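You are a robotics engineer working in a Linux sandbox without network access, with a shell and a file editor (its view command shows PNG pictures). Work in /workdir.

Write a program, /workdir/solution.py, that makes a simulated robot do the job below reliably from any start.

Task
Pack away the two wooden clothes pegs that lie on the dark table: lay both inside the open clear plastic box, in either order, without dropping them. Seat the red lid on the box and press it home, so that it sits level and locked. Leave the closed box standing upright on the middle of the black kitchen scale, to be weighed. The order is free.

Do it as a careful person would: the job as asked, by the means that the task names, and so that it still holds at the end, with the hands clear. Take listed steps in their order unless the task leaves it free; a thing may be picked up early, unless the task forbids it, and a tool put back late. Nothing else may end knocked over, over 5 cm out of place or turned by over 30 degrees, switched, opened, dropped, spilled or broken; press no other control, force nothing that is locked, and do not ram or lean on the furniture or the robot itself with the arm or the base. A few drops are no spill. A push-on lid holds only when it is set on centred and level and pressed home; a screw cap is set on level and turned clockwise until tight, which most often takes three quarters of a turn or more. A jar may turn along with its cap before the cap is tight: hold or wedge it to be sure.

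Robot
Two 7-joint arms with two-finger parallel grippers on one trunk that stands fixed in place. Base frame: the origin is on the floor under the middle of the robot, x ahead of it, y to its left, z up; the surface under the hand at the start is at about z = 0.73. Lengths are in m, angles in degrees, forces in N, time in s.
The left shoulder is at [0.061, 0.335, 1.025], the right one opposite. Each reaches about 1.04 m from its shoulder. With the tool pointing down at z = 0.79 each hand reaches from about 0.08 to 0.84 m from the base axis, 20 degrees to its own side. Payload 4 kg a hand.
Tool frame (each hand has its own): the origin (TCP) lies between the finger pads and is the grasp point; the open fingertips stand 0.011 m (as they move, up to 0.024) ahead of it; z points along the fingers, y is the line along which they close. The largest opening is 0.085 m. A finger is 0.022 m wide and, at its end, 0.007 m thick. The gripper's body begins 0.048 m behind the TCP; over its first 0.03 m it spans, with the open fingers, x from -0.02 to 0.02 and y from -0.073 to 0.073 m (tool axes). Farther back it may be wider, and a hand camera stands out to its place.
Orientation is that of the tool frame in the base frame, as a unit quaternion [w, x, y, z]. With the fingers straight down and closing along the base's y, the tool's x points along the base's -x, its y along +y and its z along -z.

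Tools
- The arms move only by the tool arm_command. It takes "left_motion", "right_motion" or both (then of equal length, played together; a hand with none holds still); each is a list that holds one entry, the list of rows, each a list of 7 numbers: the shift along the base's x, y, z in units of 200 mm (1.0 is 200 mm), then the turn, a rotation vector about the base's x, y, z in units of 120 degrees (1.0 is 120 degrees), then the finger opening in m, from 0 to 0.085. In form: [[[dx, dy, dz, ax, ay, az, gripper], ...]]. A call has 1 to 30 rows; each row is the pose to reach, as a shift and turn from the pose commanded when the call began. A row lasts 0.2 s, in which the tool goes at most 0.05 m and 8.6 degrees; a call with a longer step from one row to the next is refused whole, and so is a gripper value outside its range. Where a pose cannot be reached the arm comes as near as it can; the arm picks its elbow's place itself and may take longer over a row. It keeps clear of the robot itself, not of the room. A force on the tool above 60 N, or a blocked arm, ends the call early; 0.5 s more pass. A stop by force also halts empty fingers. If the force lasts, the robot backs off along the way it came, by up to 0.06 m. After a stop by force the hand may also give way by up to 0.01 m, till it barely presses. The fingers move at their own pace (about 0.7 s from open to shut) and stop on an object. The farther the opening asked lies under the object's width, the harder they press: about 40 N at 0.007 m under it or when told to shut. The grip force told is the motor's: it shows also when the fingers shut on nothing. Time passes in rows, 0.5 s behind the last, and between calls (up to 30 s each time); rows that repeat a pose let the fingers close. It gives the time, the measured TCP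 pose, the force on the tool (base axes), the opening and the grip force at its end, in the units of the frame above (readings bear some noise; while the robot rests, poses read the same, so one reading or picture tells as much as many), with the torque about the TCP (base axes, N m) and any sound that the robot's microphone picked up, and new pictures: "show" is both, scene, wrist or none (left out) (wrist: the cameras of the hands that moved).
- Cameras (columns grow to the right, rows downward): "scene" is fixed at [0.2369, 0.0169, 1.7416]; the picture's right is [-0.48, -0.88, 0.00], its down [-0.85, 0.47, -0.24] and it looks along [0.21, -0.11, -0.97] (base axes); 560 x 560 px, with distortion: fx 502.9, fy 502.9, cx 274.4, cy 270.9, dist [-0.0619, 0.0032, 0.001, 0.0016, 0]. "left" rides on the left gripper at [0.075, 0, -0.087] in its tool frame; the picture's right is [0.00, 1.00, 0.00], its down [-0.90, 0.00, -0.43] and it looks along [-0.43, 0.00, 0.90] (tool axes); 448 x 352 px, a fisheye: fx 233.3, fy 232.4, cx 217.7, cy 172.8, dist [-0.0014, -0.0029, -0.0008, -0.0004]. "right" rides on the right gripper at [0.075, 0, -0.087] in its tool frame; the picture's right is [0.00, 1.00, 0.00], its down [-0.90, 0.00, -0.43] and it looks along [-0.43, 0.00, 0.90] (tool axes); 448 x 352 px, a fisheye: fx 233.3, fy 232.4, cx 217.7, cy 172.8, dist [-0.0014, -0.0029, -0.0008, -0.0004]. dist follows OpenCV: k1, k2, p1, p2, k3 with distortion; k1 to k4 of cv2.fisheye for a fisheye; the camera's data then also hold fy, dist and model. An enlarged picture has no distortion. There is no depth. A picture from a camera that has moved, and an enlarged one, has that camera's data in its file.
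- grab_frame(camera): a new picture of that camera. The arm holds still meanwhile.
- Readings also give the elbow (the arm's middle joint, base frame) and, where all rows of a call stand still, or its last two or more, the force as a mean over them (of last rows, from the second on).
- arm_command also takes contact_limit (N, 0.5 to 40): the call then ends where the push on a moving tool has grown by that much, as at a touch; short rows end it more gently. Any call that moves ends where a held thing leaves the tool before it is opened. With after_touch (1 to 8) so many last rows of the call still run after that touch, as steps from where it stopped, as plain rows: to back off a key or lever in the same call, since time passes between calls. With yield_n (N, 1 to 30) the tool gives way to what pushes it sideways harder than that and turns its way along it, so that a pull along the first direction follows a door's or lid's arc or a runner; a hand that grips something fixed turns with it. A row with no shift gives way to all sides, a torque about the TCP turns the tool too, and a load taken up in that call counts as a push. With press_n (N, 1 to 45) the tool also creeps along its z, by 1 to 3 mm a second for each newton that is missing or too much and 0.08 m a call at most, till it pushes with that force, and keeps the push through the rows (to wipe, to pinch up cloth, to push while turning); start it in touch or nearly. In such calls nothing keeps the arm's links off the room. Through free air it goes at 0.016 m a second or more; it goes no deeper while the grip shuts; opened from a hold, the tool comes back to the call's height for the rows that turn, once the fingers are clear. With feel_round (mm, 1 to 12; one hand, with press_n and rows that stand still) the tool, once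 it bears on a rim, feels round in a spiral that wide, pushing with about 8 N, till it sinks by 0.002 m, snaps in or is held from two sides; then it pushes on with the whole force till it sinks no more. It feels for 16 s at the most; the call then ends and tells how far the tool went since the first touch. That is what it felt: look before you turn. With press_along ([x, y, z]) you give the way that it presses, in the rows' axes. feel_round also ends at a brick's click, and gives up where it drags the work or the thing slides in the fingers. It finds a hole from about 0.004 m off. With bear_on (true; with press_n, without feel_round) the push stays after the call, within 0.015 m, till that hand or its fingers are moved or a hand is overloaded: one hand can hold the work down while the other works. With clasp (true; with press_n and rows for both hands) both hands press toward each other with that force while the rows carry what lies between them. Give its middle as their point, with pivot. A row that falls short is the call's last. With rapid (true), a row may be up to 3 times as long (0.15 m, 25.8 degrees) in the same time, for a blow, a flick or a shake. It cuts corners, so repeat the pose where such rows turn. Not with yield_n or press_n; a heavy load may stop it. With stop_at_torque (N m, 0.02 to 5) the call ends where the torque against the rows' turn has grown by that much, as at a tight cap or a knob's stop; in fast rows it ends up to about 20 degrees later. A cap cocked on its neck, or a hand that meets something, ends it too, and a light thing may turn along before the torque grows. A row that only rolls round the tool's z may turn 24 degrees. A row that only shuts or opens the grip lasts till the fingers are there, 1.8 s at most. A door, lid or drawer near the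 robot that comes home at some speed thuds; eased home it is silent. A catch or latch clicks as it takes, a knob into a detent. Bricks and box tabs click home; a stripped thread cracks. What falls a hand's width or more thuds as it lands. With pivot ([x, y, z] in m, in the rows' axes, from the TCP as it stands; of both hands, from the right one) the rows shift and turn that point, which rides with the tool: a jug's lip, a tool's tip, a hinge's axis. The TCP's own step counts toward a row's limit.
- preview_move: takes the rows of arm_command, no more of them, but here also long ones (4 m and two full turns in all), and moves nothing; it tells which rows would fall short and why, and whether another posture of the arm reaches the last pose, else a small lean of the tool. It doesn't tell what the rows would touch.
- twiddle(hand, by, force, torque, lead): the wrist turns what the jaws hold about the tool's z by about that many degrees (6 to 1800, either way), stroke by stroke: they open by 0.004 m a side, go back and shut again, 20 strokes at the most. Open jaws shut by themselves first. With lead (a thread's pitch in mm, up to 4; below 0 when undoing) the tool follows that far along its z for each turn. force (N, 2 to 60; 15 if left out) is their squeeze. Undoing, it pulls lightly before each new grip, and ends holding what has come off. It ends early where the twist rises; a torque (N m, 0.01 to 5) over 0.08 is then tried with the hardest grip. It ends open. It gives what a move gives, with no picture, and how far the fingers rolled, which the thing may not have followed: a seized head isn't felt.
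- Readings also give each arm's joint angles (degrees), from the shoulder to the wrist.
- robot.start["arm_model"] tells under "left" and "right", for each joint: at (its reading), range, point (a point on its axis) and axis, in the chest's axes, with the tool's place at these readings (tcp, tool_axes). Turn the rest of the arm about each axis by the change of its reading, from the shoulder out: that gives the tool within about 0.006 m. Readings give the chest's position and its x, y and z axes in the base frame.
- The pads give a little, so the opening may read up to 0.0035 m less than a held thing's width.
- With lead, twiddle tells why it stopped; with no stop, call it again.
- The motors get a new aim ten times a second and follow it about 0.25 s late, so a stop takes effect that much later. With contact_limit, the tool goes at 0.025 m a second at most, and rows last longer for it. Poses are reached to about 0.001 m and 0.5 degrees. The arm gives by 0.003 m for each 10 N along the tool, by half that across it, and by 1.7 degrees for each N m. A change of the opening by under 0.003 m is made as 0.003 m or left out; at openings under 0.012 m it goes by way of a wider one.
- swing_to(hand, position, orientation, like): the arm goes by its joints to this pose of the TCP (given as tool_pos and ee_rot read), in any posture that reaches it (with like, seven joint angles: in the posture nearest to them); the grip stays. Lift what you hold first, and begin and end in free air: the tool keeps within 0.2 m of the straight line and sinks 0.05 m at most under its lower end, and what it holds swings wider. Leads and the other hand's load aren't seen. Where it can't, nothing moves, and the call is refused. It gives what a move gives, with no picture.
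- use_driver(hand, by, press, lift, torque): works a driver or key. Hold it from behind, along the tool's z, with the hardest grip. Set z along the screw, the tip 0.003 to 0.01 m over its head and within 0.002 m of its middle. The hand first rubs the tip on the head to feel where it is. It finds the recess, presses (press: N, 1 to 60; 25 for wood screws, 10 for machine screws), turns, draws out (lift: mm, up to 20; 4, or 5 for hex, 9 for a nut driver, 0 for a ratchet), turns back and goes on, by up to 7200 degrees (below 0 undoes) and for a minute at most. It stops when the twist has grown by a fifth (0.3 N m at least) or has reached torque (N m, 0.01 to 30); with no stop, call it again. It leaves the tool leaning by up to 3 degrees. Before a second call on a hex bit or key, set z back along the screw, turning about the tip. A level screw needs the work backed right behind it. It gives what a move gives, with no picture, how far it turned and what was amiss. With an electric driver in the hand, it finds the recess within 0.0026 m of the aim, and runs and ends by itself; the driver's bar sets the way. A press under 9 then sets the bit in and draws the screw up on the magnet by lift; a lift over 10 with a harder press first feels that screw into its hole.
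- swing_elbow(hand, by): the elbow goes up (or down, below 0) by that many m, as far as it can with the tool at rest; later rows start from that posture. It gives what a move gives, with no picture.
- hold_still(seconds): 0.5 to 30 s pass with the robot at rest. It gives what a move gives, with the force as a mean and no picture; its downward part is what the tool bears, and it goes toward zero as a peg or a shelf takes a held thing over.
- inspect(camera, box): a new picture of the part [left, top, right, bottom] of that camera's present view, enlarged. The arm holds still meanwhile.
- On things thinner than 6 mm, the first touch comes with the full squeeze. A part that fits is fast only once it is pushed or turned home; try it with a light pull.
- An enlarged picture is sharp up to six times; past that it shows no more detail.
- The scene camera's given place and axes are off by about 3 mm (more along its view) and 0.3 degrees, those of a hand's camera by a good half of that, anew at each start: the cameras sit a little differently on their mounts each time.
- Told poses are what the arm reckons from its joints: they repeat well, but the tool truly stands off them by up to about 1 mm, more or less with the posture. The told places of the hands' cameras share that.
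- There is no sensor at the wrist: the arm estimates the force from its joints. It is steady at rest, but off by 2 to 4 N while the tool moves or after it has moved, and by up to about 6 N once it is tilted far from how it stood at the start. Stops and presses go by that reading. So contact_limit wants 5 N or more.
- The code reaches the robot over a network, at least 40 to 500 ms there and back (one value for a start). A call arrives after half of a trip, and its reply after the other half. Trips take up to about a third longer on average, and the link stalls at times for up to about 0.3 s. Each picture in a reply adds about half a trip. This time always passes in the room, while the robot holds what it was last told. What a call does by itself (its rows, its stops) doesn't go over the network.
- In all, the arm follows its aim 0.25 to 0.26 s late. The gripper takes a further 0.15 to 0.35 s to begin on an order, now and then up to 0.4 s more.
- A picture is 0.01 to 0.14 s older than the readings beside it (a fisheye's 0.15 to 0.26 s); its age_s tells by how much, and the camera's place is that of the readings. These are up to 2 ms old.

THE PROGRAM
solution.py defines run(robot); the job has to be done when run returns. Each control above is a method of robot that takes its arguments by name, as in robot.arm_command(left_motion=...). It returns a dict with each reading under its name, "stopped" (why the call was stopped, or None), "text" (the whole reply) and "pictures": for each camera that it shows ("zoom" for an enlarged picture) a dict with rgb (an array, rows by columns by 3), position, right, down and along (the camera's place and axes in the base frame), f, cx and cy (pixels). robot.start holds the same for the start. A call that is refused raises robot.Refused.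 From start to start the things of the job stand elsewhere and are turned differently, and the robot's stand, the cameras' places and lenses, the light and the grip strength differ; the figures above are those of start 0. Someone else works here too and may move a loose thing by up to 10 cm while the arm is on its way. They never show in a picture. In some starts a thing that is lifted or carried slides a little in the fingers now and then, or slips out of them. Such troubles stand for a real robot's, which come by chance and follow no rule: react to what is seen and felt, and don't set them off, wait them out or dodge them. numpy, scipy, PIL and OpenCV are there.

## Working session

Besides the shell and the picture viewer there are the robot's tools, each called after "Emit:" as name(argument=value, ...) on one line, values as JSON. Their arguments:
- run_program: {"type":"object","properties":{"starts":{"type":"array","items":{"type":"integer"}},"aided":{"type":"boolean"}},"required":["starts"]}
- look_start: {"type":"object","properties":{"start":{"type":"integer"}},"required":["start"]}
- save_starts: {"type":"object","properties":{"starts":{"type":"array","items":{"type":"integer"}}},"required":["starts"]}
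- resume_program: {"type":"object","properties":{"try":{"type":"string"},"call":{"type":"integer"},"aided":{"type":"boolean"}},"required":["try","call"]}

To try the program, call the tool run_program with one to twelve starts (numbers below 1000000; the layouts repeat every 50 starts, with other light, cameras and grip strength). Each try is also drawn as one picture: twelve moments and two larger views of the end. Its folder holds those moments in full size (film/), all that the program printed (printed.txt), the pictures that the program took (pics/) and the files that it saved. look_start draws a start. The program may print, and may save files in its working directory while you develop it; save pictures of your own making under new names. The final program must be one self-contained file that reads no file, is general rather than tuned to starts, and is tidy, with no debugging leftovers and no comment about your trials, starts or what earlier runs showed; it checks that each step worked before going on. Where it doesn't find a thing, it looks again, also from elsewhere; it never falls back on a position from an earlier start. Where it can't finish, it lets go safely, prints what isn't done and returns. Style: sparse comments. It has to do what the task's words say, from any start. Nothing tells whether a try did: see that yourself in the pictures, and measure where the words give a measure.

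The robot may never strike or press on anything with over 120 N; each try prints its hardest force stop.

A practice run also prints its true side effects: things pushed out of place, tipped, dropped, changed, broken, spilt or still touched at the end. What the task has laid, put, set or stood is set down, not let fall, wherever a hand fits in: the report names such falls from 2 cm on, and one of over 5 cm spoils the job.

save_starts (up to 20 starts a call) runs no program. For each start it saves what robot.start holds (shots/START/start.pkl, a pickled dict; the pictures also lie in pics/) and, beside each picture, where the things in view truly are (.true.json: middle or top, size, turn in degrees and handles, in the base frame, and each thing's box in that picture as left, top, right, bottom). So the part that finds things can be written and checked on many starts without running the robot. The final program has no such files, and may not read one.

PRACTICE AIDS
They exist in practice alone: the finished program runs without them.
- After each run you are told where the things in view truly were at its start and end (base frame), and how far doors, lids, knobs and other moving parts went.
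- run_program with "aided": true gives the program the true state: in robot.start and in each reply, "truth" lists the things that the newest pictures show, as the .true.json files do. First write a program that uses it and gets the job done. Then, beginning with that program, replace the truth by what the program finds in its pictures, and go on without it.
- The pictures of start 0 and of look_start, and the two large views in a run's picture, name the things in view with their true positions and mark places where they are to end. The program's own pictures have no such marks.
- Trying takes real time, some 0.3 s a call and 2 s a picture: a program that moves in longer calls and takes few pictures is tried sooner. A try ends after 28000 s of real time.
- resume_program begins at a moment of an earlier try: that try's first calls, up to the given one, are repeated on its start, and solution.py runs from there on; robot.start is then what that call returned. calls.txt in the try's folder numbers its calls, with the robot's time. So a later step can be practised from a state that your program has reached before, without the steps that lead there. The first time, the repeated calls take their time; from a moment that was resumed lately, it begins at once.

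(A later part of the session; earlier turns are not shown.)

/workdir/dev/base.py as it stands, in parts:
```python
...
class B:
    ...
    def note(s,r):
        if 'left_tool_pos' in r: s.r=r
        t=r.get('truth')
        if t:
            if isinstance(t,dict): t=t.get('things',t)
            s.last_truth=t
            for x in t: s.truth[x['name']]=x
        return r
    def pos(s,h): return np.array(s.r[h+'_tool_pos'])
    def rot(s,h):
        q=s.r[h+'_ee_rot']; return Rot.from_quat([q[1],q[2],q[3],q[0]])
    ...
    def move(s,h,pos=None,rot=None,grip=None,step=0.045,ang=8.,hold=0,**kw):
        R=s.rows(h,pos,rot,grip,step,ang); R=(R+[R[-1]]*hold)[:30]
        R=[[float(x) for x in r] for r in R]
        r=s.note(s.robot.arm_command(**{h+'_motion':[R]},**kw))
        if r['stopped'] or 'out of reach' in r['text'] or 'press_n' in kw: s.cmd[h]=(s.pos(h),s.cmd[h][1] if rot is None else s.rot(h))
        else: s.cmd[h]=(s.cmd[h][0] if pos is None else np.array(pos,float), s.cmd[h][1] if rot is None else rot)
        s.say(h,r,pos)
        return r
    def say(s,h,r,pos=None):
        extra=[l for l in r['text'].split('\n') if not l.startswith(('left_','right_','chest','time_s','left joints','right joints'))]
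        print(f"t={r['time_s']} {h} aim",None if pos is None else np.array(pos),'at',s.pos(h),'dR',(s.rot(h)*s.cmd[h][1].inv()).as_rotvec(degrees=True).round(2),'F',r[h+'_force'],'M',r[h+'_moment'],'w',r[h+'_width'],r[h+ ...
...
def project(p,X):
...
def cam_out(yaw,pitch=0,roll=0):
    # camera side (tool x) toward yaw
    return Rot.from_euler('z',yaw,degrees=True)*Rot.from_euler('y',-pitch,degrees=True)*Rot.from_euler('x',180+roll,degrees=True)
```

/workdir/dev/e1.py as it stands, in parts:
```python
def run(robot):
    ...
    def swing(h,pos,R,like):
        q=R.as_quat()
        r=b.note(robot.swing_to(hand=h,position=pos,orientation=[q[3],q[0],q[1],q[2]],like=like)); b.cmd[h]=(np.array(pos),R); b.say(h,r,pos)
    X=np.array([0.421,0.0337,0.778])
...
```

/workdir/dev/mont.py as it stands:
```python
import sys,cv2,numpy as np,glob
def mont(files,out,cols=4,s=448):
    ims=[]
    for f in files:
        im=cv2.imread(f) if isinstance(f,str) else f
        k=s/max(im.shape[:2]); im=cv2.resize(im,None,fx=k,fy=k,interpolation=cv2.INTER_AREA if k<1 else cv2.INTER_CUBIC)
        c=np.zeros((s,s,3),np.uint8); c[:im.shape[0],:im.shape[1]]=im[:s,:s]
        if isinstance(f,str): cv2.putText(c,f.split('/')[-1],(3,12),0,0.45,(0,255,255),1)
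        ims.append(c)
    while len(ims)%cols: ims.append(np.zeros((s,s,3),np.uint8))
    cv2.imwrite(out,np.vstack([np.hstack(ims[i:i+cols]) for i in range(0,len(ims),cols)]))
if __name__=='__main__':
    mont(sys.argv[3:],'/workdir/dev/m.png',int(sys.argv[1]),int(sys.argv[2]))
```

View /workdir/dev/m.png

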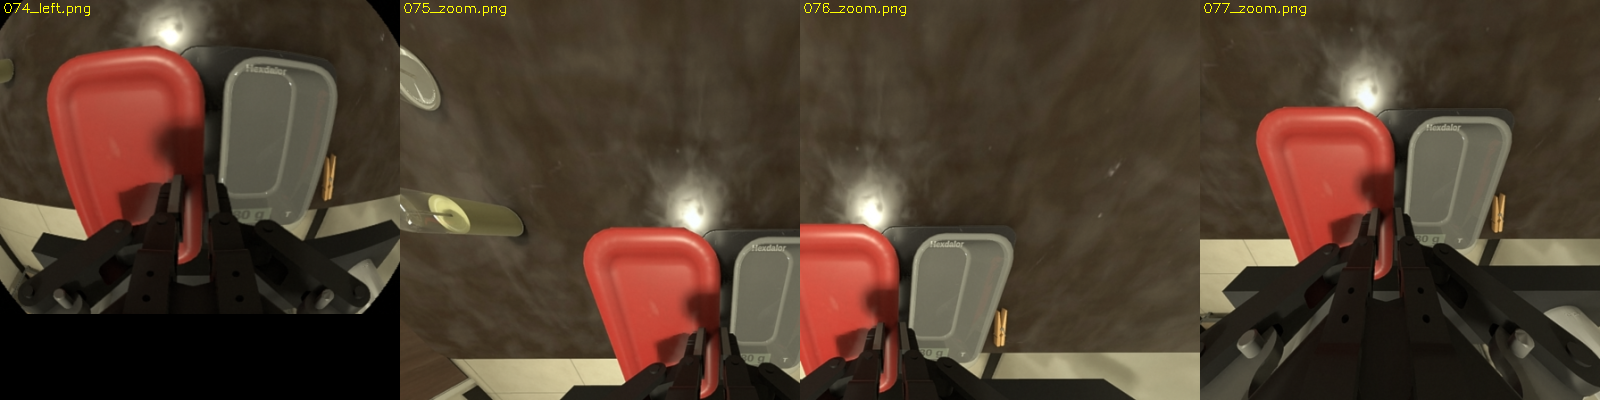

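```bash
cd /workdir && cat > dev/o2.py <<'E'
import sys,glob; sys.path.insert(0,'dev')
from base import *
from mont import mont
def ortho(p,c,yaw,z,half,n=600):
    g=np.linspace(-half,half,n); U,V=np.meshgrid(g,-g); a=np.radians(yaw)
    X=c[0]+U*np.cos(a)-V*np.sin(a); Y=c[1]+U*np.sin(a)+V*np.cos(a)
    u=project(p,np.stack([X.ravel(),Y.ravel(),np.full(X.size,z)],1)).reshape(*X.shape,2).astype(np.float32)
    im=cv2.remap(p['rgb'],u[...,0],u[...,1],cv2.INTER_CUBIC)[:,:,::-1]
    im=(255*(im/255.)**0.7).astype(np.uint8)
    for k in range(-12,13):
        for j in range(-12,13):
            r=int(round((k*0.01+half)/(2*half)*(n-1))); cc=int(round((j*0.01+half)/(2*half)*(n-1)))
            if 0<=r<n and 0<=cc<n: cv2.circle(im,(cc,r),1 if k%5 or j%5 else 2,(0,255,255) if k%5 or j%5 else (255,100,0),-1)
    return im
def L(f): return pickle.load(open(glob.glob(f)[0],'rb'))
print(sorted(x.split('/')[-1] for x in glob.glob('runs/007*/*.pkl') if 'scene.' not in x))
o=[ortho(L('runs/005*/p08*'),[0.569,-0.237],43,0.791,0.1),
   ortho(L('runs/007*/p01*'),[0.569,-0.237],43,0.791,0.1),
   ortho(L('runs/007*/p01*'),[0.569,-0.237],43,0.731,0.1),
   ortho(L('runs/005*/p07*'),[0.36,0.23],0,0.745,0.1),
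   ortho(L('shots/10/start.pkl')['pictures']['scene'],[0.617,0.03],0,0.748,0.125),
   ortho(L('shots/1/start.pkl')['pictures']['left'],[0.402,0.03],0,0.748,0.125)]
mont(o,'dev/m.png',3,600)
E
python3 dev/o2.py
```

```text
['p00_right.pkl', 'p01_rightzoom.pkl', 'p03_right.pkl', 'p07_right.pkl', 'p08_rightzoom.pkl', 'p09_right.pkl', 'p10_right.pkl', 'p11_right.pkl', 'p13_scenezoom.pkl', 'p15_left.pkl', 'p17_left.pkl', 'p19_left.pkl', 'p22_scenezoom.pkl', 'p25_scenezoom.pkl']
```

View /workdir/dev/m.png

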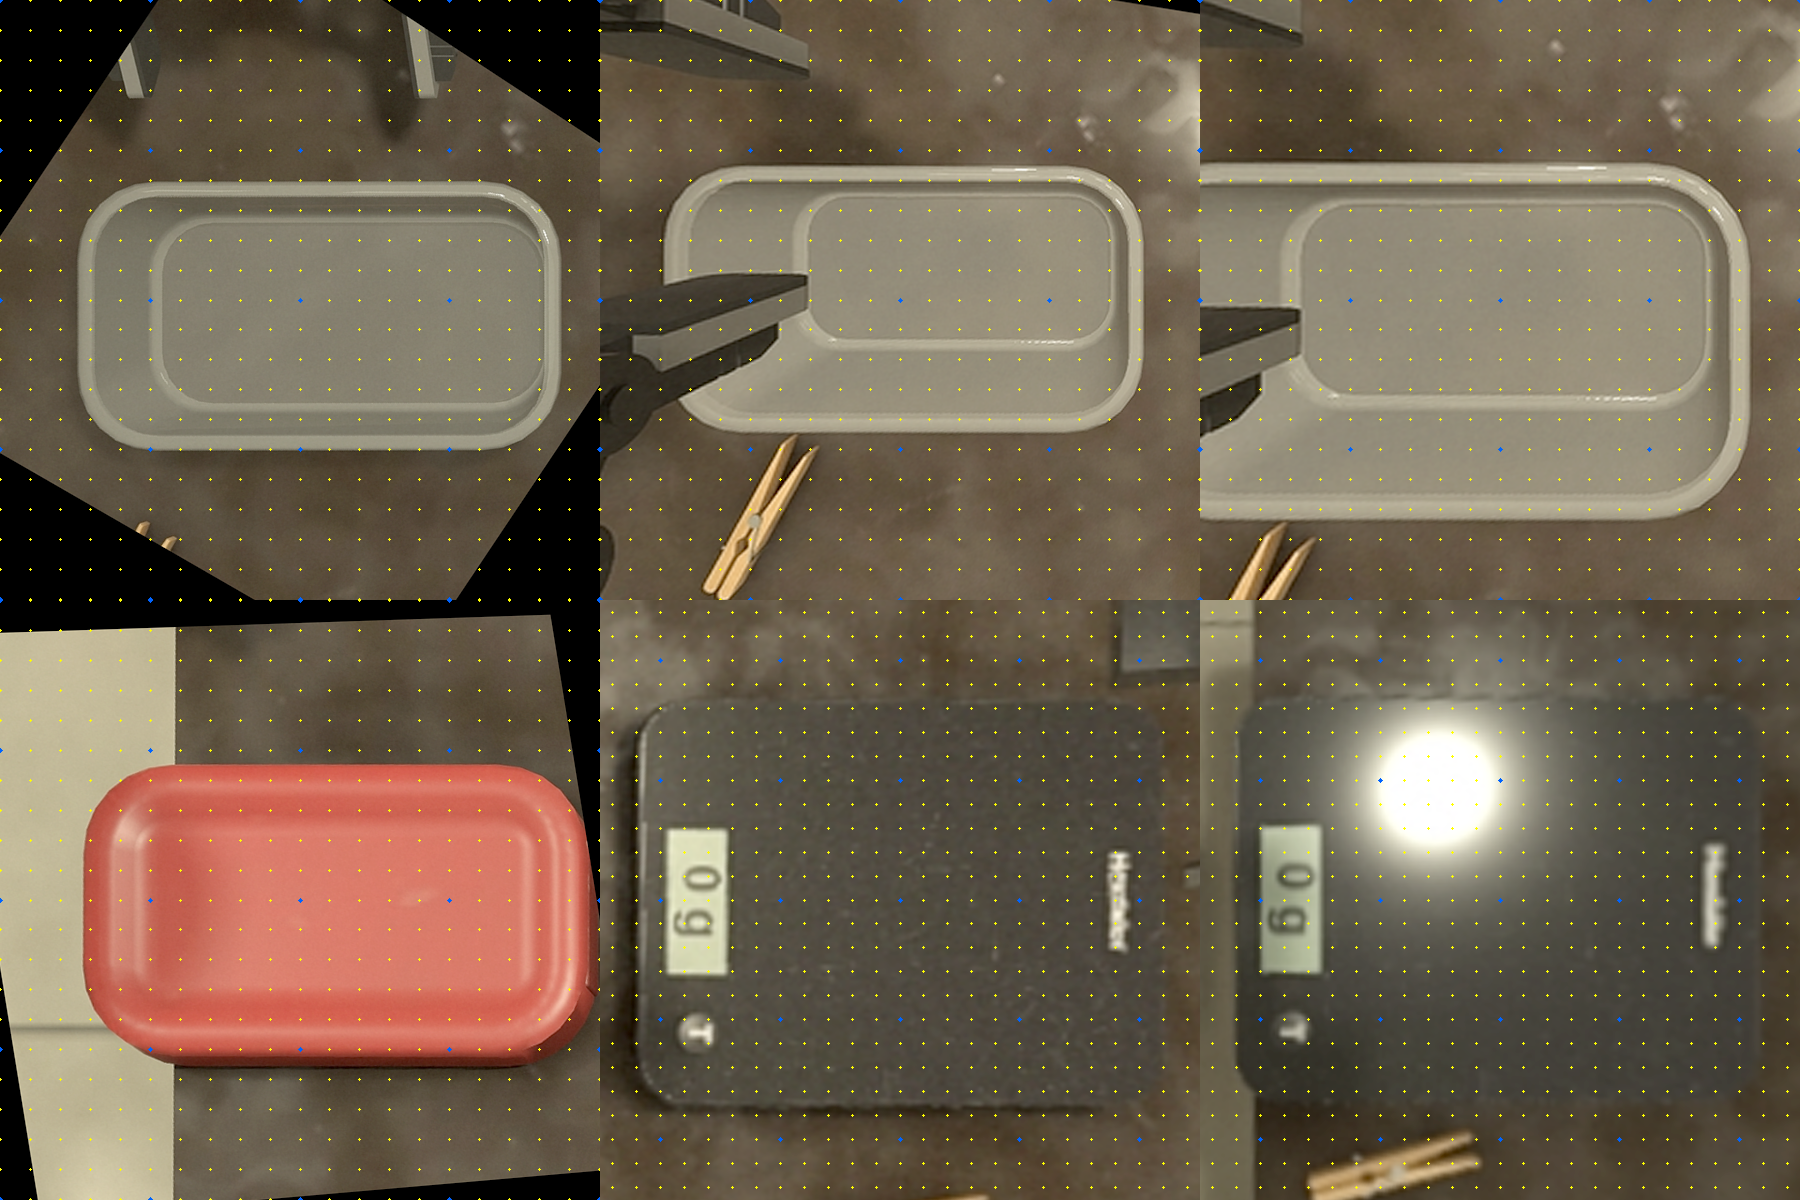

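```bash
cd /workdir && cat > dev/vision.py <<'E'
"""Puts two clothes pegs into the clear box, closes it and leaves it on the scale."""
from collections import namedtuple

import cv2
import numpy as np
from scipy.spatial.transform import Rotation

TABLE = 0.73
UP = np.array([0.0, 0.0, 1.0])
WORK_MIDDLE = np.array([0.66, -0.04, TABLE])
WORK_HALF = (0.5, 0.62)

SCALE_HEIGHT = 0.018
PAN_AHEAD = 0.018
BOX_HEIGHT = 0.061
LID_HEIGHT = 0.017
PEG_LENGTH = 0.072

Pose = namedtuple("Pose", "pos rot")
Found = namedtuple("Found", "pos rot quality")
# An edge runs round a rounded rectangle; profile lists its (inset, height) corners,
# and sign is 1 where the channel is higher inside, -1 outside, 0 either way.
Edge = namedtuple("Edge", "half radius profile channel sign ahead count")

BOX = [Edge((0.081, 0.045), 0.025, [(0, 0.055), (0, 0.059), (0.001, 0.061)], "light", 1, 0, 120)]
LID = [Edge((0.085, 0.049), 0.030, [(0, 0), (0, 0.012), (0.003, 0.017)], "red", 1, 0, 120)]
SCALE = [Edge((0.110, 0.085), 0.020, [(0, 0.018)], "light", 0, 0, 70),
         Edge((0.110, 0.085), 0.020, [(0, 0.018)], "warm", -1, 0, 50),
         Edge((0.0125, 0.0305), 0.001, [(0, 0.018)], "light", 1, -0.086, 60),
         Edge((0.004, 0.021), 0.002, [(0, 0.018)], "light", 1, 0.090, 24)]


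def unit(v):
    return v / (np.linalg.norm(v, axis=-1, keepdims=True) + 1e-12)


def turn(degrees, axis="z"):
    return Rotation.from_euler(axis, degrees, degrees=True)


def wrap(degrees, period=360.0):
    return (degrees + period / 2) % period - period / 2


def bearing(v):
    return float(np.degrees(np.arctan2(v[1], v[0])))


def yaw_of(thing):
    return bearing(thing.rot.apply([1, 0, 0]))


def tilt_of(thing):
    return float(np.degrees(np.arccos(np.clip(thing.rot.apply(UP)[2], -1, 1))))


def gap(a, b):
    return float(np.hypot(a[0] - b[0], a[1] - b[1]))


def at_height(pos, z):
    return np.array([pos[0], pos[1], z])


def to_world(pose, local):
    return pose.pos + pose.rot.apply(local)


def to_local(pose, world):
    return pose.rot.inv().apply(np.asarray(world) - pose.pos)


class View:
    """A picture with its camera model, and the fingers that stand in it."""

    def __init__(self, picture, tool=None, opening=0.0):
        self.picture = picture
        self.rgb = np.asarray(picture["rgb"], np.float32)
        self.eye = np.asarray(picture["position"], float)
        self.axes = np.array([picture["right"], picture["down"], picture["along"]], float)
        self.f = picture["f"]
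        self.tool, self.opening = tool, opening

    def project(self, points):
        p = self.picture
        x, y, z = np.moveaxis((np.asarray(points) - self.eye) @ self.axes.T, -1, 0)
        k = p.get("dist")
        if p.get("model") == "fisheye":
            r = np.hypot(x, y) + 1e-12
            t = np.arctan2(r, z)
            s = np.minimum(t, 1.3) ** 2
            gain = t * (1 + s * (k[0] + s * (k[1] + s * (k[2] + s * k[3])))) / r
            a, b = x * gain, y * gain
        else:
            a, b = (np.clip(c / np.maximum(z, 1e-3), -3, 3) for c in (x, y))
            if k is not None and len(k) >= 5:
                s = np.minimum(a * a + b * b, 2.0)
                gain = 1 + s * (k[0] + s * (k[1] + s * k[4]))
                a, b = (a * gain + 2 * k[2] * a * b + k[3] * (s + 2 * a * a),
                        b * gain + k[2] * (s + 2 * b * b) + 2 * k[3] * a * b)
        return np.stack([p["cx"] + self.f * a, p["cy"] + p.get("fy", self.f) * b], -1)

    def sees(self, points):
        points = np.asarray(points, float)
        pixel = self.project(points)
        rows, cols = self.rgb.shape[:2]
        ok = np.all((pixel > 2) & (pixel < [cols - 3, rows - 3]), -1)
        ok &= unit(points - self.eye) @ self.axes[2] > 0.53
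        return ok if self.tool is None else ok & ~self.behind_fingers(points)

    def behind_fingers(self, points):
        eye = to_local(self.tool, self.eye)
        ray = (points - self.eye) @ self.tool.rot.as_matrix()
        inner, tip = self.opening / 2 - 0.003, finger_reach(self.opening)
        hidden = np.zeros(points.shape[:-1], bool)
        for x in (0.021, 0.0135, 0.006, 0.0, -0.006, -0.012):
            t = (x - eye[0]) / np.minimum(ray[..., 0], -1e-9)
            y, back = np.abs(eye[1] + t * ray[..., 1]), tip - eye[2] - t * ray[..., 2]
            pad = (x < 0.02) & (back > -0.002) & (y > inner) & (y < inner + 0.014 + 0.35 * back)
            link = (back > 0.035) & (y < 0.08) & ((y > inner) | (back > 0.06))
            hidden |= (t < 1) & (pad | link)
        return hidden

    def sample(self, image, pixels):
        pixels = pixels.astype(np.float32)
        return cv2.remap(image, pixels[..., 0], pixels[..., 1], cv2.INTER_LINEAR,
                         borderMode=cv2.BORDER_REPLICATE)

    def plan(self, middle, half, z, cell):
        """The picture laid on a level plane: rows run along x, columns along y."""
        xs, ys = (middle[i] + np.arange(-half[i], half[i], cell) for i in (0, 1))
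        grid = np.stack(np.broadcast_arrays(xs[:, None], ys[None], z), -1)
        blur = 0.4 * cell * self.f / np.linalg.norm(at_height(middle, z) - self.eye)
        image = cv2.GaussianBlur(self.rgb, (0, 0), max(blur, 0.3))
        return grid, self.sample(image, self.project(grid)), self.sees(grid)


def finger_reach(opening):
    return float(np.interp(opening, [0, 0.02, 0.04, 0.06, 0.085], [0.0238, 0.0237, 0.022, 0.0185, 0.011]))


def channel(rgb, name):
    r, g, b = np.moveaxis(rgb, -1, 0)
    if name == "red":
        return np.maximum(r - 1.35 * g, 0)
    if name == "warm":
        return 150 * (r - b) / (r + b + 20)
    return (g + b) / 2


def outline(edge):
    """Evenly spread points and outward normals of an edge, in its thing's frame."""
    angles = np.radians([q * 90 + a for q in range(4) for a in np.linspace(0, 90, 10)] + [360])
    corners = np.array([s for s in ((1, 1), (-1, 1), (-1, -1), (1, -1)) for _ in range(10)] + [(1, 1)])
    points = corners * (np.array(edge.half) - edge.radius) + edge.radius * np.c_[np.cos(angles), np.sin(angles)]
    way = np.r_[0, np.cumsum(np.linalg.norm(np.diff(points, axis=0), axis=1))]
    stops = (np.arange(edge.count) + 0.5) / edge.count * way[-1]
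    x, y, a = (np.interp(stops, way, v) for v in (points[:, 0], points[:, 1], angles))
    return np.c_[x + edge.ahead, y, 0 * x], np.c_[np.cos(a), np.sin(a), 0 * a]


def edge_offsets(view, edge, pose, span):
    """For each visible point of an edge: where it is, its sideways direction, how far off it is seen."""
    base, normal = outline(edge)
    options = np.array([base - inset * normal + z * UP for inset, z in edge.profile])
    ray = options - to_local(pose, view.eye)
    outermost = np.argmax(np.arctan2((ray * normal).sum(-1), np.abs(ray[..., 2])), 0)
    points = to_world(pose, options[outermost, np.arange(len(base))])
    along = pose.rot.apply(np.cross(UP, normal)) * np.sign(-ray[0, 0, 2])
    across = unit(np.cross(points - view.eye, along))
    seen = view.sees(points + 0.002 * across) & view.sees(points - 0.002 * across)
    points, across, along = points[seen], across[seen], along[seen]
    if not len(points):
        return points, across, np.zeros(0), np.zeros(0, bool)
    pixel = np.linalg.norm(points - view.eye, axis=1).mean() / view.f
    steps = np.linspace(-1, 1, 41) * max(span, 3 * pixel)
    step = steps[1] - steps[0]
    lines = points[:, None] + steps[:, None] * across[:, None]
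    width = max(0.8 * pixel, step, 0.0004)
    image = channel(cv2.GaussianBlur(view.rgb, (0, 0), width / pixel), edge.channel)
    strips = [view.sample(image, view.project(lines + s * 1.5 * width * along[:, None])) for s in (-1, 0, 1)]
    fall = -np.gradient(sum(strips) / 3, axis=1) * 3 * width / step
    fall = fall * edge.sign if edge.sign else np.abs(fall)
    merit = (fall - np.abs(strips[2] - strips[0])) * np.exp(-(steps / steps[-1]) ** 2)
    peak = (fall[:, 1:-1] >= fall[:, :-2]) & (fall[:, 1:-1] > fall[:, 2:])
    i, j = np.arange(len(points)), 1 + np.argmax(np.where(peak, merit[:, 1:-1], -1e3), 1)
    a, b, c = fall[i, j - 1], fall[i, j], fall[i, j + 1]
    offset = steps[j] + step * np.clip(0.5 * (a - c) / np.minimum(a - 2 * b + c, -1e-6), -1, 1)
    return points, across, offset, peak[i, j - 1] & (merit[i, j] > np.maximum(3.0, 0.4 * b))


def fit(views, shape, pose, spans=(0.010, 0.006, 0.003, 0.003), rise=1e-5, lean=1e-4):
    """Pulls a shape's edges onto the pictures. rise (m) and lean (rad) say how far it may leave its plane."""
    first = pose
    stiff = np.diag(1 / np.array([1, 1, rise, lean, lean, 10.0]) ** 2)
    quality = 0.0
    for span in spans:
        parts = [edge_offsets(view, edge, pose, span) for view in views for edge in shape]
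        points, across, offset, strong = (np.concatenate(p) for p in zip(*parts))
        if strong.sum() < 12:
            return Found(pose.pos, pose.rot, 0.0)
        slope = np.c_[across, np.cross(points - pose.pos, across)]
        gone = np.r_[pose.pos - first.pos, (pose.rot * first.rot.inv()).as_rotvec()]
        change = np.zeros(6)
        for scale in span * np.array([1, 0.5, 0.3, 0.2, 0.15]):
            weight = strong / (1 + ((offset - slope @ change) / scale) ** 2) ** 2 / (0.3 * span) ** 2
            change = np.linalg.solve((slope.T * weight) @ slope + stiff, (slope.T * weight) @ offset - stiff @ gone)
        pose = Pose(pose.pos + change[:3], Rotation.from_rotvec(change[3:]) * pose.rot)
        pixel = min(np.linalg.norm(pose.pos - view.eye) / view.f for view in views)
        hits = strong & (np.abs(offset - slope @ change) < 0.0007 + 0.5 * pixel)
        quality = hits.sum() / max(len(points), 0.6 * sum(edge.count for edge in shape))
    return Found(pose.pos, pose.rot, float(quality))


def candidates(views, shape, middle, half, floor, count=4, cell=0.0025):
    """Level poses at which the pictures' gradients run like the shape's edges."""
    reach = int(np.hypot(*shape[0].half) / cell) + 2
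    half = np.array(half) + reach * cell
    z = floor + np.mean([height for _, height in shape[0].profile])
    fields, cover = [0] * len(shape), 0
    for view in views:
        grid, rgb, seen = view.plan(middle, half, z, cell)
        seen = cv2.erode(seen.astype(np.uint8), np.ones((3, 3)))
        cover = cover + seen
        for n, edge in enumerate(shape):
            dx, dy = np.gradient(cv2.GaussianBlur(channel(rgb, edge.channel), (0, 0), 1.0))
            fall = -(dx + 1j * dy)
            way = fall / (np.abs(fall) + 1e-6)
            way = way * (edge.sign + way) / 2 if edge.sign else way * way
            firm = seen * np.abs(fall) / (np.abs(fall) + 1.5)
            fields[n] = fields[n] + np.array([fall / (np.abs(fall) + 1e-6), (fall / (np.abs(fall) + 1e-6)) ** 2]) * firm
    fields = [f / np.sqrt(np.maximum(cover, 1)) for f in fields]
    fields = [np.array([f[0].real, f[0].imag, f[1].real, f[1].imag], np.float32) for f in fields]
    rows, cols = grid.shape[0] - 2 * reach, grid.shape[1] - 2 * reach
    symmetric = not any(edge.ahead for edge in shape)
    best, best_yaw = -1e9, 0
    for yaw in range(0, 180 if symmetric else 360, 4):
        score = 0
        for edge, field in zip(shape, fields):
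            points, normals = (turn(yaw).apply(v[::3]) for v in outline(edge))
            for (i, j), (c, s, _) in zip(np.rint(points[:, :2] / cell).astype(int) + reach, normals):
                mix = np.float32([edge.sign * c, edge.sign * s, c * c - s * s, 2 * c * s])
                patch = field[:, i:i + rows:2, j:j + cols:2]
                score = score + np.einsum("k,kij->ij", mix * (0.5 if edge.sign else 1), patch)
        best_yaw, best = np.where(score > best, yaw, best_yaw), np.maximum(score, best)
    poses = []
    for _ in range(count):
        i, j = np.unravel_index(np.argmax(best), best.shape)
        poses.append(Pose(at_height(grid[2 * i + reach, 2 * j + reach], floor), turn(best_yaw[i, j])))
        best[max(i - 4, 0):i + 5, max(j - 4, 0):j + 5] = -1e9
    return poses


def red_share(views, pose, z):
    """How much of the area within a box-sized rim looks red."""
    spots = to_world(pose, [(x, y, z) for x in np.linspace(-0.065, 0.065, 9) for y in np.linspace(-0.04, 0.04, 7)])
    colours = np.concatenate([v.sample(v.rgb, v.project(spots[None]))[0][v.sees(spots)] for v in views])
    return float(np.mean(is_red(colours))) if len(colours) else 0.0


def is_red(rgb):
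    r, g, b = np.moveaxis(rgb, -1, 0)
    return (r > 1.5 * g + 15) & (r - g > 2.2 * (g - b))


def search(views, shape, middle=WORK_MIDDLE, half=WORK_HALF, floor=TABLE):
    """The best level fit of a shape within an area."""
    best = Found(middle, turn(0), 0.0)
    for pose in candidates(views, shape, middle, half, floor):
        red = red_share(views, pose, shape[0].profile[-1][1])
        if (red > 0.4) != (shape is LID):
            continue
        for view in views:
            found = fit([view], shape, pose)
            if found.quality > best.quality:
                best = found
    return best


def find_pegs(view, middle=WORK_MIDDLE, half=WORK_HALF, floor=TABLE, cell=0.0015):
    """Wood-coloured bars of a peg's size, the likeliest first."""
    grid, rgb, seen = view.plan(middle, half, floor + 0.006, cell)
    r, g, b = np.moveaxis(rgb, -1, 0)
    wood = np.clip(np.minimum(r - 1.2 * b, 2.5 * (g - 1.05 * b)), 0, None)
    disc = lambda size: cv2.getStructuringElement(cv2.MORPH_ELLIPSE, (int(size / cell) | 1,) * 2)
    wood = cv2.morphologyEx(cv2.GaussianBlur(wood, (0, 0), 0.0007 / cell), cv2.MORPH_CLOSE, disc(0.008))
    wood = cv2.morphologyEx(wood, cv2.MORPH_TOPHAT, disc(0.03)) * seen
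    pegs = []
    for level in (14, 20, 28, 40, 55):
        count, labels, stats, _ = cv2.connectedComponentsWithStats((wood > level).astype(np.uint8))
        for n in np.flatnonzero(np.abs(stats[:, 4] * cell ** 2 - 0.0011) < 0.0008):
            blob = labels == n
            points = grid[blob]
            axis = np.linalg.svd(points - points.mean(0), full_matrices=False)[2][0]
            frame = Pose(points.mean(0), turn(bearing(axis)))
            low, high = np.percentile(to_local(frame, points), [0.2, 99.8], axis=0)
            length, width = (high - low)[:2] + cell
            peak = np.percentile(wood[blob], 85)
            red, green, blue = rgb[blob & (r - b >= np.median((r - b)[blob]))].mean(0)
            hue = (green - blue) / max(red - blue, 1)
            misfit = [(length - PEG_LENGTH) / 0.014, (width - 0.015) / 0.009, (hue - 0.55) / 0.22,
                      (level / peak - 0.4) / 0.4, max(0, 45 - peak) / 25]
            pegs.append(Found(at_height(to_world(frame, (low + high) / 2), floor), frame.rot,
                              float(np.exp(-np.sum(np.square(misfit))))))
    return distinct(pegs)


def distinct(things, apart=0.02):
    kept = []
    for thing in sorted(things, key=lambda t: -t.quality):
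        if thing.quality > 0.05 and all(gap(thing.pos, other.pos) > apart for other in kept):
            kept.append(thing)
    return kept
E
cat > dev/ev.py <<'E'
import sys,json,pickle,time; sys.path.insert(0,'/workdir/dev')
from vision import *
np.set_printoptions(precision=4,suppress=True,linewidth=200)
def load(i):
    s=pickle.load(open(f'/workdir/shots/{i}/start.pkl','rb'))
    T={}
    for c in ['scene','left','right']:
        for t in json.load(open(f'/workdir/shots/{i}/pics/000_{c}.true.json'))['things']:
            T.setdefault(t['name'],{})[tuple(t.get('centre',t.get('top')))]=t.get('yaw')
    V=[View(s['pictures']['scene'])]
    for h in ('left','right'):
        V.append(View(s['pictures'][h],Pose(np.array(s[h+'_tool_pos']),Rotation.from_quat(s[h+'_ee_rot'],scalar_first=True)),s[h+'_width']))
    return V,T
if __name__=='__main__':
  what=sys.argv[1]
  for i in eval(sys.argv[2]):
    V,T=load(i); t0=time.time(); o=f'{i:2d} '
    if what=='peg':
        for v in V:
            ps=find_pegs(v)
            for c,y in T['clothes peg'].items():
                m=[p for p in ps if gap(p.pos,c)<0.025]
                o+=f'{m[0].quality:.2f}/{gap(m[0].pos,c)*1e3:.0f}/{abs(wrap(yaw_of(m[0])-y,180)):.0f} ' if m else ('MISS ' if v.sees(c) else '- ')
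            o+=''.join(f'FP{p.quality:.2f}{p.pos[:2].round(2)}' for p in ps if p.quality>0.15 and min(gap(p.pos,c) for c in T['clothes peg'])>0.025)+' | '
    else:
        pan=list(T['kitchen scale pan'])[0]; T['sc']={(pan[0]-0.018,pan[1]):0}
        for n,sh in (('kit box',BOX),('lid',LID),('sc',SCALE)):
            f=search(V,sh)
            if n in T:
                c,y=list(T[n].items())[0]; o+=f'{f.quality:.2f}/{gap(f.pos,c)*1e3:.0f}/{wrap(yaw_of(f)-y,360 if n=="sc" else 180):.0f} | '
            else: o+=f'{f.quality:.2f}/{f.pos[:2].round(2)} | '
    print(o,f'{time.time()-t0:.0f}s',flush=True)
E
python3 dev/ev.py peg "range(50)"
```

```text
 0 0.78/8/0 0.81/7/0  | 0.81/2/1 0.83/5/8  | - 0.61/2/1  |  1s
 1 0.87/6/0 0.89/8/0  | 0.89/2/0 0.51/10/2  | 0.85/2/0 0.88/3/0  |  1s
 2 0.69/9/0 0.81/7/1 FP0.27[0.6  0.44] | 0.17/2/8 0.69/5/1  | - -  |  1s
 3 0.90/13/1 0.81/12/1  | 0.81/4/0 0.58/4/1  | 0.53/4/1 0.84/6/1  |  1s
 4 0.80/6/0 0.83/5/0  | 0.64/4/1 0.79/3/0  | - 0.80/1/1  |  1s
 5 0.96/5/0 0.86/6/1  | 0.86/4/1 -  | - 0.57/7/0  |  1s
 6 0.90/4/0 0.85/4/0  | 0.82/6/0 0.68/6/0  | 0.83/3/0 0.73/4/1  |  1s
 7 0.72/11/0 0.91/6/0  | 0.87/5/0 0.57/2/0  | 0.69/3/1 -  |  1s
 8 0.93/7/0 0.91/11/0  | 0.68/3/1 -  | - -  |  1s
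 9 0.82/4/0 0.87/3/0  | 0.32/3/1 0.66/3/1 FP0.17[0.6  0.47] | 0.05/14/19 -  |  1s
10 0.92/2/1 0.86/3/1 FP0.57[0.34 0.31] | 0.82/2/1 0.75/2/1  | - 0.79/2/0  |  1s
11 0.84/4/0 0.90/5/0  | 0.26/14/0 0.70/5/1  | - 0.77/5/0  |  1s
12 0.80/4/1 0.87/6/0  | - - FP0.28[0.65 0.51] | - 0.82/2/0  |  1s
13 0.90/3/1 0.86/7/1  | - -  | 0.54/4/1 -  |  1s
14 0.88/3/0 0.80/1/0  | 0.60/6/2 0.45/8/0  | - 0.85/3/0  |  1s
15 0.83/9/1 0.90/8/0  | 0.67/4/3 0.49/1/1  | 0.77/4/0 0.84/4/0  |  1s
16 0.87/11/0 0.86/9/1  | 0.55/2/5 0.78/12/0  | 0.36/5/3 0.83/6/1  |  1s
17 0.81/2/0 0.76/5/0  | - -  | - -  |  1s
18 0.89/0/1 0.87/4/0  | 0.70/1/1 -  | - 0.81/11/0  |  1s
19 0.83/6/0 0.76/5/1  | 0.57/2/7 -  | 0.69/4/1 0.68/7/1  |  1s
20 0.85/6/1 0.88/6/0  | MISS -  | 0.80/3/1 -  |  1s
21 0.90/6/0 0.90/4/0  | - MISS  | - 0.79/7/0  |  1s
22 0.87/4/0 0.80/1/0  | - 0.77/4/1  | 0.49/5/2 -  |  1s
23 0.88/8/0 0.86/6/0  | 0.64/2/1 -  | - 0.25/2/3  |  1s
24 0.89/4/0 0.91/4/0  | MISS -  | - -  |  1s
25 0.86/2/0 0.88/5/1  | 0.77/3/0 0.74/7/0  | 0.72/4/1 0.72/1/1  |  1s
26 0.90/7/0 0.78/2/0  | 0.21/6/0 0.38/6/1  | - MISS  |  1s
27 0.80/5/1 0.84/4/0  | 0.68/5/2 0.46/4/6  | - 0.37/5/0  |  1s
28 0.80/4/0 0.74/5/0  | 0.84/4/0 -  | 0.81/6/0 0.72/2/1  |  1s
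29 0.89/4/1 0.89/7/0  | 0.78/2/0 -  | - 0.67/2/0  |  1s
30 0.86/8/0 0.87/9/0  | 0.61/1/2 0.74/1/0  | - 0.69/5/1 FP0.20[ 0.77 -0.57] |  1s
31 0.84/7/1 0.87/2/0  | - 0.73/6/2  | 0.77/2/0 -  |  1s
32 0.90/3/1 0.86/2/1 FP0.20[0.64 0.54] | 0.80/3/1 0.79/2/1  | - -  |  1s
33 0.94/7/0 0.93/4/1  | - 0.71/4/1  | - 0.77/7/1  |  1s
34 0.92/2/1 0.89/4/1  | - -  | - 0.87/1/0  |  1s
35 0.80/9/0 0.87/9/0  | - 0.70/3/1  | - 0.78/10/1  |  1s
36 0.84/10/0 0.87/10/0 FP0.16[0.63 0.45] | 0.78/1/1 0.77/2/0  | - 0.81/5/1  |  1s
37 0.85/4/1 0.85/5/0  | 0.86/3/0 0.86/3/1  | - 0.75/3/0  |  1s
38 0.92/9/0 0.91/8/0  | 0.76/2/1 0.52/4/0  | 0.83/1/1 0.51/5/3  |  1s
39 0.74/7/1 0.73/8/1  | 0.06/12/3 - FP0.22[0.54 0.51] | 0.69/13/1 0.78/4/0  |  1s
40 0.93/8/1 0.93/7/0  | 0.77/4/0 -  | 0.63/5/1 0.79/7/2  |  1s
41 0.90/2/0 0.93/1/0  | 0.82/4/0 0.80/2/0  | 0.63/5/0 0.63/4/2  |  1s
42 0.92/4/0 0.87/5/0  | 0.85/6/0 -  | - 0.67/3/1  |  1s
43 0.81/4/1 0.80/6/0  | - -  | 0.53/2/3 -  |  1s
44 0.89/16/1 0.81/9/0  | 0.88/3/1 0.74/7/2  | 0.49/3/1 0.60/6/0  |  1s
45 0.84/4/0 0.76/3/1  | 0.85/6/0 -  | MISS 0.69/4/0  |  1s
46 0.90/6/0 0.91/5/0  | - 0.77/2/1  | - 0.89/3/0  |  1s
47 0.85/9/1 0.81/10/0  | 0.70/5/2 -  | - 0.16/8/9  |  1s
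48 0.88/3/0 0.82/6/1  | 0.47/2/1 0.63/5/1  | 0.84/10/4 0.86/2/0  |  1s
49 0.82/16/0 0.81/17/0  | 0.72/5/0 0.73/7/0  | - -  |  1s
```

```bash
cd /workdir && export OMP_NUM_THREADS=1 OPENBLAS_NUM_THREADS=1; (python3 dev/ev.py big "range(25)" > /tmp/a.txt & python3 dev/ev.py big "range(25,50)" > /tmp/b.txt; wait; cat /tmp/a.txt /tmp/b.txt)
```

```text
 0 1.00/5/1 | 1.00/[0.3  0.23] | 0.84/5/-0 |  7s
 1 0.99/7/0 | 1.00/3/0 | 0.85/1/-1 |  6s
 2 1.00/3/-0 | 1.00/6/-0 | 0.79/5/-0 |  7s
 3 1.00/11/-0 | 1.00/1/-0 | 0.81/3/-1 |  6s
 4 1.00/4/1 | 0.99/[0.36 0.23] | 0.86/1/-0 |  5s
 5 1.00/4/0 | 1.00/1/0 | 0.87/7/-1 |  6s
 6 1.00/4/-0 | 1.00/4/0 | 0.72/1/1 |  6s
 7 1.00/10/0 | 1.00/[0.31 0.27] | 0.84/8/0 |  7s
 8 0.98/3/-0 | 1.00/3/-0 | 0.88/3/-1 |  6s
 9 1.00/3/0 | 1.00/4/-0 | 0.88/2/0 |  7s
10 1.00/2/0 | 1.00/2/-0 | 0.89/3/-1 |  7s
11 1.00/4/0 | 0.99/0/-0 | 0.81/6/0 |  7s
12 0.99/8/-1 | 1.00/[0.41 0.23] | 0.87/7/-0 |  7s
13 1.00/4/1 | 1.00/3/0 | 0.88/2/0 |  7s
14 1.00/6/-1 | 1.00/2/-0 | 0.88/2/-0 |  6s
15 1.00/7/0 | 1.00/6/-0 | 0.81/6/-0 |  7s
16 1.00/8/0 | 1.00/1/0 | 0.84/2/0 |  6s
17 1.00/4/0 | 0.99/[0.36 0.28] | 0.90/2/-1 |  7s
18 1.00/4/0 | 1.00/[0.36 0.23] | 0.87/2/-1 |  6s
19 1.00/4/-0 | 1.00/7/0 | 0.94/5/0 |  5s
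20 0.98/1/1 | 1.00/5/-0 | 0.86/1/-1 |  6s
21 1.00/3/1 | 1.00/[0.36 0.28] | 0.87/7/-1 |  6s
22 1.00/3/0 | 1.00/[0.36 0.23] | 0.78/4/-1 |  5s
23 1.00/10/0 | 0.99/0/0 | 0.92/8/0 |  5s
24 0.99/2/0 | 0.98/3/-1 | 0.86/6/-1 |  5s
25 1.00/5/0 | 1.00/4/-0 | 0.90/2/-0 |  5s
26 1.00/5/0 | 1.00/5/0 | 0.89/5/0 |  5s
27 1.00/1/0 | 1.00/2/-0 | 0.88/3/-0 |  6s
28 1.00/3/0 | 1.00/2/0 | 0.76/7/-1 |  6s
29 1.00/1/1 | 1.00/2/-0 | 0.80/7/0 |  4s
30 1.00/9/1 | 1.00/6/0 | 0.79/7/0 |  6s
31 1.00/6/-0 | 1.00/[0.31 0.23] | 0.90/5/-0 |  6s
32 1.00/5/1 | 0.98/[0.36 0.28] | 0.87/8/-0 |  6s
33 1.00/4/0 | 1.00/4/0 | 0.81/3/0 |  5s
34 1.00/2/-0 | 1.00/1/-0 | 0.82/1/-0 |  6s
35 1.00/6/1 | 1.00/6/0 | 0.84/4/-0 |  7s
36 1.00/6/-1 | 1.00/[0.36 0.18] | 0.81/5/-0 |  6s
37 1.00/2/-1 | 1.00/[0.36 0.23] | 0.84/5/-1 |  7s
38 1.00/6/-0 | 1.00/7/-0 | 0.88/7/0 |  7s
39 1.00/9/-0 | 1.00/[0.31 0.24] | 0.88/7/-0 |  7s
40 1.00/6/0 | 1.00/1/0 | 0.83/5/0 |  5s
41 1.00/2/0 | 1.00/1/-0 | 0.81/3/-1 |  6s
42 0.99/1/0 | 0.99/2/0 | 0.78/1/0 |  7s
43 1.00/3/0 | 1.00/[0.36 0.18] | 0.84/2/0 |  6s
44 0.99/10/0 | 1.00/9/0 | 0.83/3/0 |  5s
45 1.00/6/-0 | 0.99/[0.31 0.27] | 0.81/6/0 |  5s
46 1.00/3/0 | 1.00/[0.36 0.28] | 0.86/5/-0 |  5s
47 1.00/6/-0 | 1.00/[0.41 0.28] | 0.86/1/-1 |  6s
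48 0.98/2/-1 | 1.00/2/0 | 0.87/2/-0 |  6s
49 1.00/10/-0 | 1.00/13/-0 | 0.92/5/-1 |  6s
```

```bash
cd /workdir && cat > dev/e1.py <<'E'
def run(robot):
    b=B(robot)
    def swing(h,pos,R,like):
        q=R.as_quat()
        r=b.note(robot.swing_to(hand=h,position=pos,orientation=[q[3],q[0],q[1],q[2]],like=like)); b.cmd[h]=(np.array(pos),R); b.say(h,r,pos)
    b.move('right',[0.3,-0.42,1.05],cam_out(0))
    swing('left',[0.36,0.3,1.0],cam_out(0),[0,10,0,110,0,60,0])
    out=[]
    for name,C in (('lid',np.array([0.36,0.23,0.747])),('box',np.array([0.421,0.034,0.809]))):
        for yaw,dx,dy,dz in [(0,0,0.043,0.04),(0,0,-0.043,0.04),(0,-0.03,0.065,0.045),(0,-0.04,0,0.07),(0,-0.03,0,0.13),(-70,-0.04,0,0.06),(-150,-0.03,0.03,0.06),(-60,0,0,0.1),(60,-0.05,0,0.06),(110,-0.03,0,0.07),(30,0,0,0.15)]:
            b.move('left',C+Rot.from_euler('z',yaw,degrees=True).apply([dx,dy,dz]),cam_out(yaw),hold=3)
            p=robot.grab_frame(camera='left')['pictures']['left']
            out.append((name,p,b.pos('left'),b.rot('left').as_quat(),b.r['left_width']))
    pickle.dump(out,open('cal.pkl','wb'))
    R=b.rows('left',[0.95,0.1,0.76],cam_out(0),n=2)
    r=robot.preview_move(left_motion=[[[float(x) for x in r] for r in R]]); print('##',r)
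    R=b.rows('left',[0.6,0.1,0.76],cam_out(0),n=2)
    r=robot.preview_move(left_motion=[[[float(x) for x in r] for r in R]]); print('##',r)
    R=b.rows('left',[0.77,0.1,0.76],cam_out(0),n=2)
    r=robot.preview_move(left_motion=[[[float(x) for x in r] for r in R]]); print('##',r)
    print('##',[k for k in b.r.keys()])
    print(' '*2500)
E
cat dev/base.py dev/e1.py > solution.py
```

```text
(no output)
```

Emit:
resume_program(try="007_start1", call=19)

```text
start 1: the program ran to its end; ended at 106 s after 49 calls; force stops 0; side effects: none; picture: runs/010_start1/film.png
truly, at the start (base frame, m): clothes peg middle [0.36, -0.086, 0.735], turned -165.0 degrees; kit box middle [0.569, -0.237, 0.76], turned 43.0 degrees; clothes peg middle [0.581, -0.375, 0.735], turned -76.0 degrees; kitchen scale pan top [0.42, 0.03, 0.748], turned -90.0 degrees; kitchen scale middle [0.402, 0.03, 0.739], turned -90.0 degrees; kitchen scale tare button middle [0.316, -0.025, 0.749], slid to -0.0 (shut 0.0, open 0.002); white spray button middle [0.612, -0.455, 0.839], slid to -0.0 (shut 0.0, open 0.005); white spray head middle [0.612, -0.455, 0.807], turned 70.0 degrees; lid middle [0.36, 0.23, 0.738], turned 180.0 degrees; white-topped spray bottle middle [0.612, -0.455, 0.777], turned 70.0 degrees; pink spray button middle [0.682, -0.482, 0.837], slid to -0.0 (shut 0.0, open 0.005); dip tube of the white head middle [0.612, -0.451, 0.756], turned to -0.1 degrees (shut -32.0, open 32.0); pink spray head middle [0.682, -0.482, 0.805], turned -140.0 degrees; purple spray button middle [0.739, -0.473, 0.837], slid to -0.0 (shut 0.0, open 0.005); blue spray button middle [0.522, 0.35, 0.837], slid to -0.0 (shut 0.0, open 0.005); pink-topped spray bottle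 middle [0.682, -0.482, 0.776], turned -140.0 degrees
truly, at the end (base frame, m): clothes peg middle [0.36, -0.086, 0.735], turned -165.0 degrees; kit box middle [0.372, 0.042, 0.778], turned 0.0 degrees; clothes peg middle [0.581, -0.375, 0.735], turned -76.0 degrees; kitchen scale pan top [0.42, 0.03, 0.748], turned -90.0 degrees; kitchen scale middle [0.402, 0.03, 0.739], turned -90.0 degrees; kitchen scale tare button middle [0.316, -0.025, 0.749], slid to -0.0 (shut 0.0, open 0.002); lid middle [0.36, 0.23, 0.738], turned 180.0 degrees; blue spray button middle [0.522, 0.35, 0.837], slid to -0.0 (shut 0.0, open 0.005); blue spray head middle [0.522, 0.35, 0.805], turned 0.0 degrees; white spray button middle [0.612, -0.455, 0.839], slid to -0.0 (shut 0.0, open 0.005); blue-topped spray bottle middle [0.522, 0.35, 0.776], turned 0.0 degrees; white spray head middle [0.612, -0.455, 0.807], turned 70.0 degrees; green spray button middle [0.632, 0.37, 0.839], slid to -0.0 (shut 0.0, open 0.005); green spray head middle [0.632, 0.37, 0.807], turned -120.0 degrees; white-topped spray bottle middle [0.612, -0.455, 0.777], turned 70.0 degrees; dip tube of the white head middle [0.612, -0.451, 0.756], turned to -0.1 degrees (shut -32.0, open 32.0)
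truly, parts that move: kitchen scale tare button slides from 0 (shut) to 2 (open) mm: -0 at the start, -0 to -0 on the way, -0 at the end; white spray button slides from 0 (shut) to 5 (open) mm: -0 at the start, -0 to -0 on the way, -0 at the end; pink spray button slides from 0 (shut) to 5 (open) mm: -0 at the start, -0 to -0 on the way, -0 at the end; dip tube of the white head turns from -32 (shut) to 32 (open) degrees: -0.1 at the start, -0.1 to -0.1 on the way, -0.1 at the end; purple spray button slides from 0 (shut) to 5 (open) mm: -0 at the start, -0 to -0 on the way, -0 at the end; blue spray button slides from 0 (shut) to 5 (open) mm: -0 at the start, -0 to -0 on the way, -0 at the end; green spray button slides from 0 (shut) to 5 (open) mm: -0 at the start, -0 to -0 on the way, -0 at the end; dip tube of the green head turns from -32 (shut) to 32 (open) degrees: -0.1 at the start, -0.1 to -0.1 on the way, -0.1 at the end
```

```bash
cd /workdir && d=$(ls -d runs/* | tail -1); grep -e '##' -e reach -e stopped $d/printed.txt | cut -c1-900; sed -n 3,13p $d/printed.txt | sed 's/F \[.*J/J/'
cat > dev/cal.py <<'E'
import sys,pickle,glob; sys.path.insert(0,'/workdir/dev')
from vision import *
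import matplotlib; matplotlib.use('Agg'); import matplotlib.pyplot as plt
np.set_printoptions(precision=4,suppress=True,linewidth=200)
D=pickle.load(open('/workdir/runs/010_start1/cal.pkl','rb'))
fig,ax=plt.subplots(2,1,figsize=(15,9))
for name,p,pos,q,w in D:
    v=View(p,Pose(pos,Rotation.from_quat(q)),w)
    sh,P=(LID,Pose(np.array([0.36,0.23,0.73]),turn(0))) if name=='lid' else (BOX,Pose(np.array([0.421,0.034,0.748]),turn(0)))
    f=fit([v],sh,P,rise=0.01,lean=0.1)
    print(name,(f.pos-P.pos)*1e3,f.rot.as_rotvec(degrees=True),round(f.quality,2))
    pts,ac,off,st=edge_offsets(v,sh[0],f,0.003)
    l=to_local(f,pts); ax[int(name=='box')].plot(np.degrees(np.arctan2(l[st,1],l[st,0])),off[st]*1e3,'.')
plt.savefig('/workdir/dev/m.png',dpi=80)
E
python3 dev/cal.py
```

```text
## {'stopped': None, 'text': 'left hand would fall short: row 2 (row 2: joint 4 at its end (1 is at the shoulder); short by 0.226 m and 12.0 degrees; no clear posture reaches the last pose from here)', 'left hand would fall short': 'row 2 (row 2: joint 4 at its end (1 is at the shoulder); short by 0.226 m and 12.0 degrees; no clear posture reaches the last pose from here)', 'pictures': {}}
## {'stopped': None, 'text': 'every row is in reach', 'every row is in reach': '', 'pictures': {}}
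## {'stopped': None, 'text': 'left hand would fall short: row 2 (row 2: joint 4 at its end (1 is at the shoulder); short by 0.012 m and 1.0 degrees; no clear posture reaches the last pose from here; it does with the tool turned by [0.0, -15.0, 0.0] degrees about the base axes)', 'left hand would fall short': 'row 2 (row 2: joint 4 at its end (1 is at the shoulder); short by 0.012 m and 1.0 degrees; no clear posture reaches the last pose from here; it does with the tool turned by [0.0, -15.0, 0.0] degrees about the base axes)', 'pictures': {}}
## ['stopped', 'text', 'time_s', 'left_tool_pos', 'left_ee_rot', 'left_force', 'left_mean force', 'left_moment', 'left_width', 'left_grip_force', 'left_joint angles', 'left_elbow', 'right_tool_pos', 'right_ee_rot', 'right_force', 'right_mean force', 'right_moment', 'right_width', 'right_grip_force', 'right_joint angles', 'right_elbow', "left joints allow a turn about the tool's z of", 'chest position', 'chest axes', 'pictures']
t=45.5 left aim [0.36  0.273 0.787] at [0.3598 0.2733 0.7871] dR [ 0.11  0.11 -0.  ] J [9.2, 28.9, -1.7, 131.9, 2.7, 19.4, -13.2] []
t=47.3 left aim [0.36  0.187 0.787] at [0.36   0.1869 0.7873] dR [ 0.11  0.11 -0.  ] J [25.4, 30.5, 0.1, 127.1, 0.0, 22.6, -25.3] []
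t=49.4 left aim [0.33  0.295 0.792] at [0.3293 0.2948 0.7924] dR [ 0.11  0.11 -0.  ] J [5.7, 25.9, -2.0, 137.6, 3.1, 16.6, -10.5] []
t=51.2 left aim [0.32  0.23  0.817] at [0.3198 0.2302 0.8172] dR [ 0.11  0.11 -0.  ] J [20.0, 21.7, -1.0, 135.1, 1.0, 23.3, -21.8] []
t=53.0 left aim [0.33  0.23  0.877] at [0.33   0.2299 0.8773] dR [ 0.11  0.11 -0.  ] J [19.0, 13.2, -1.3, 128.9, 0.5, 38.1, -20.7] []
t=56.3 left aim [0.3463 0.2676 0.807 ] at [0.3464 0.2677 0.8067] dR [ 0.16  0.03 -0.05] J [0.3, 25.8, -15.3, 132.8, 17.2, 23.3, 40.0] []
t=59.9 left aim [0.401 0.219 0.807] at [0.401  0.2194 0.8065] dR [ 0.03 -0.11  0.13] J [-9.4, 35.7, -37.9, 120.7, 37.9, 35.8, 94.6] []
t=63.7 left aim [0.36  0.23  0.847] at [0.3598 0.2302 0.8474] dR [-0.1   0.06 -0.  ] J [3.4, 21.4, -18.4, 126.3, 11.7, 33.8, 29.5] []
t=68.2 left aim [0.335  0.1867 0.807 ] at [0.3353 0.1868 0.8069] dR [-0.06  0.1   0.  ] J [39.0, 26.0, 15.4, 130.8, -16.3, 24.9, -70.3] []
t=71.0 left aim [0.3703 0.2018 0.817 ] at [0.3706 0.2013 0.8175] dR [-0.2  -0.28 -0.21] J [45.5, 28.0, 31.0, 126.4, -27.5, 31.8, -103.6] []
t=74.4 left aim [0.36  0.23  0.897] at [0.3599 0.2302 0.8974] dR [ 0.06 -0.22 -0.09] J [32.2, 13.4, 16.6, 123.3, -5.3, 43.8, -42.1] []Traceback (most recent call last):
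  File "/workdir/dev/cal.py", line 3, in <module>
    import matplotlib; matplotlib.use('Agg'); import matplotlib.pyplot as plt
    ^^^^^^^^^^^^^^^^^
ModuleNotFoundError: No module named 'matplotlib'
```

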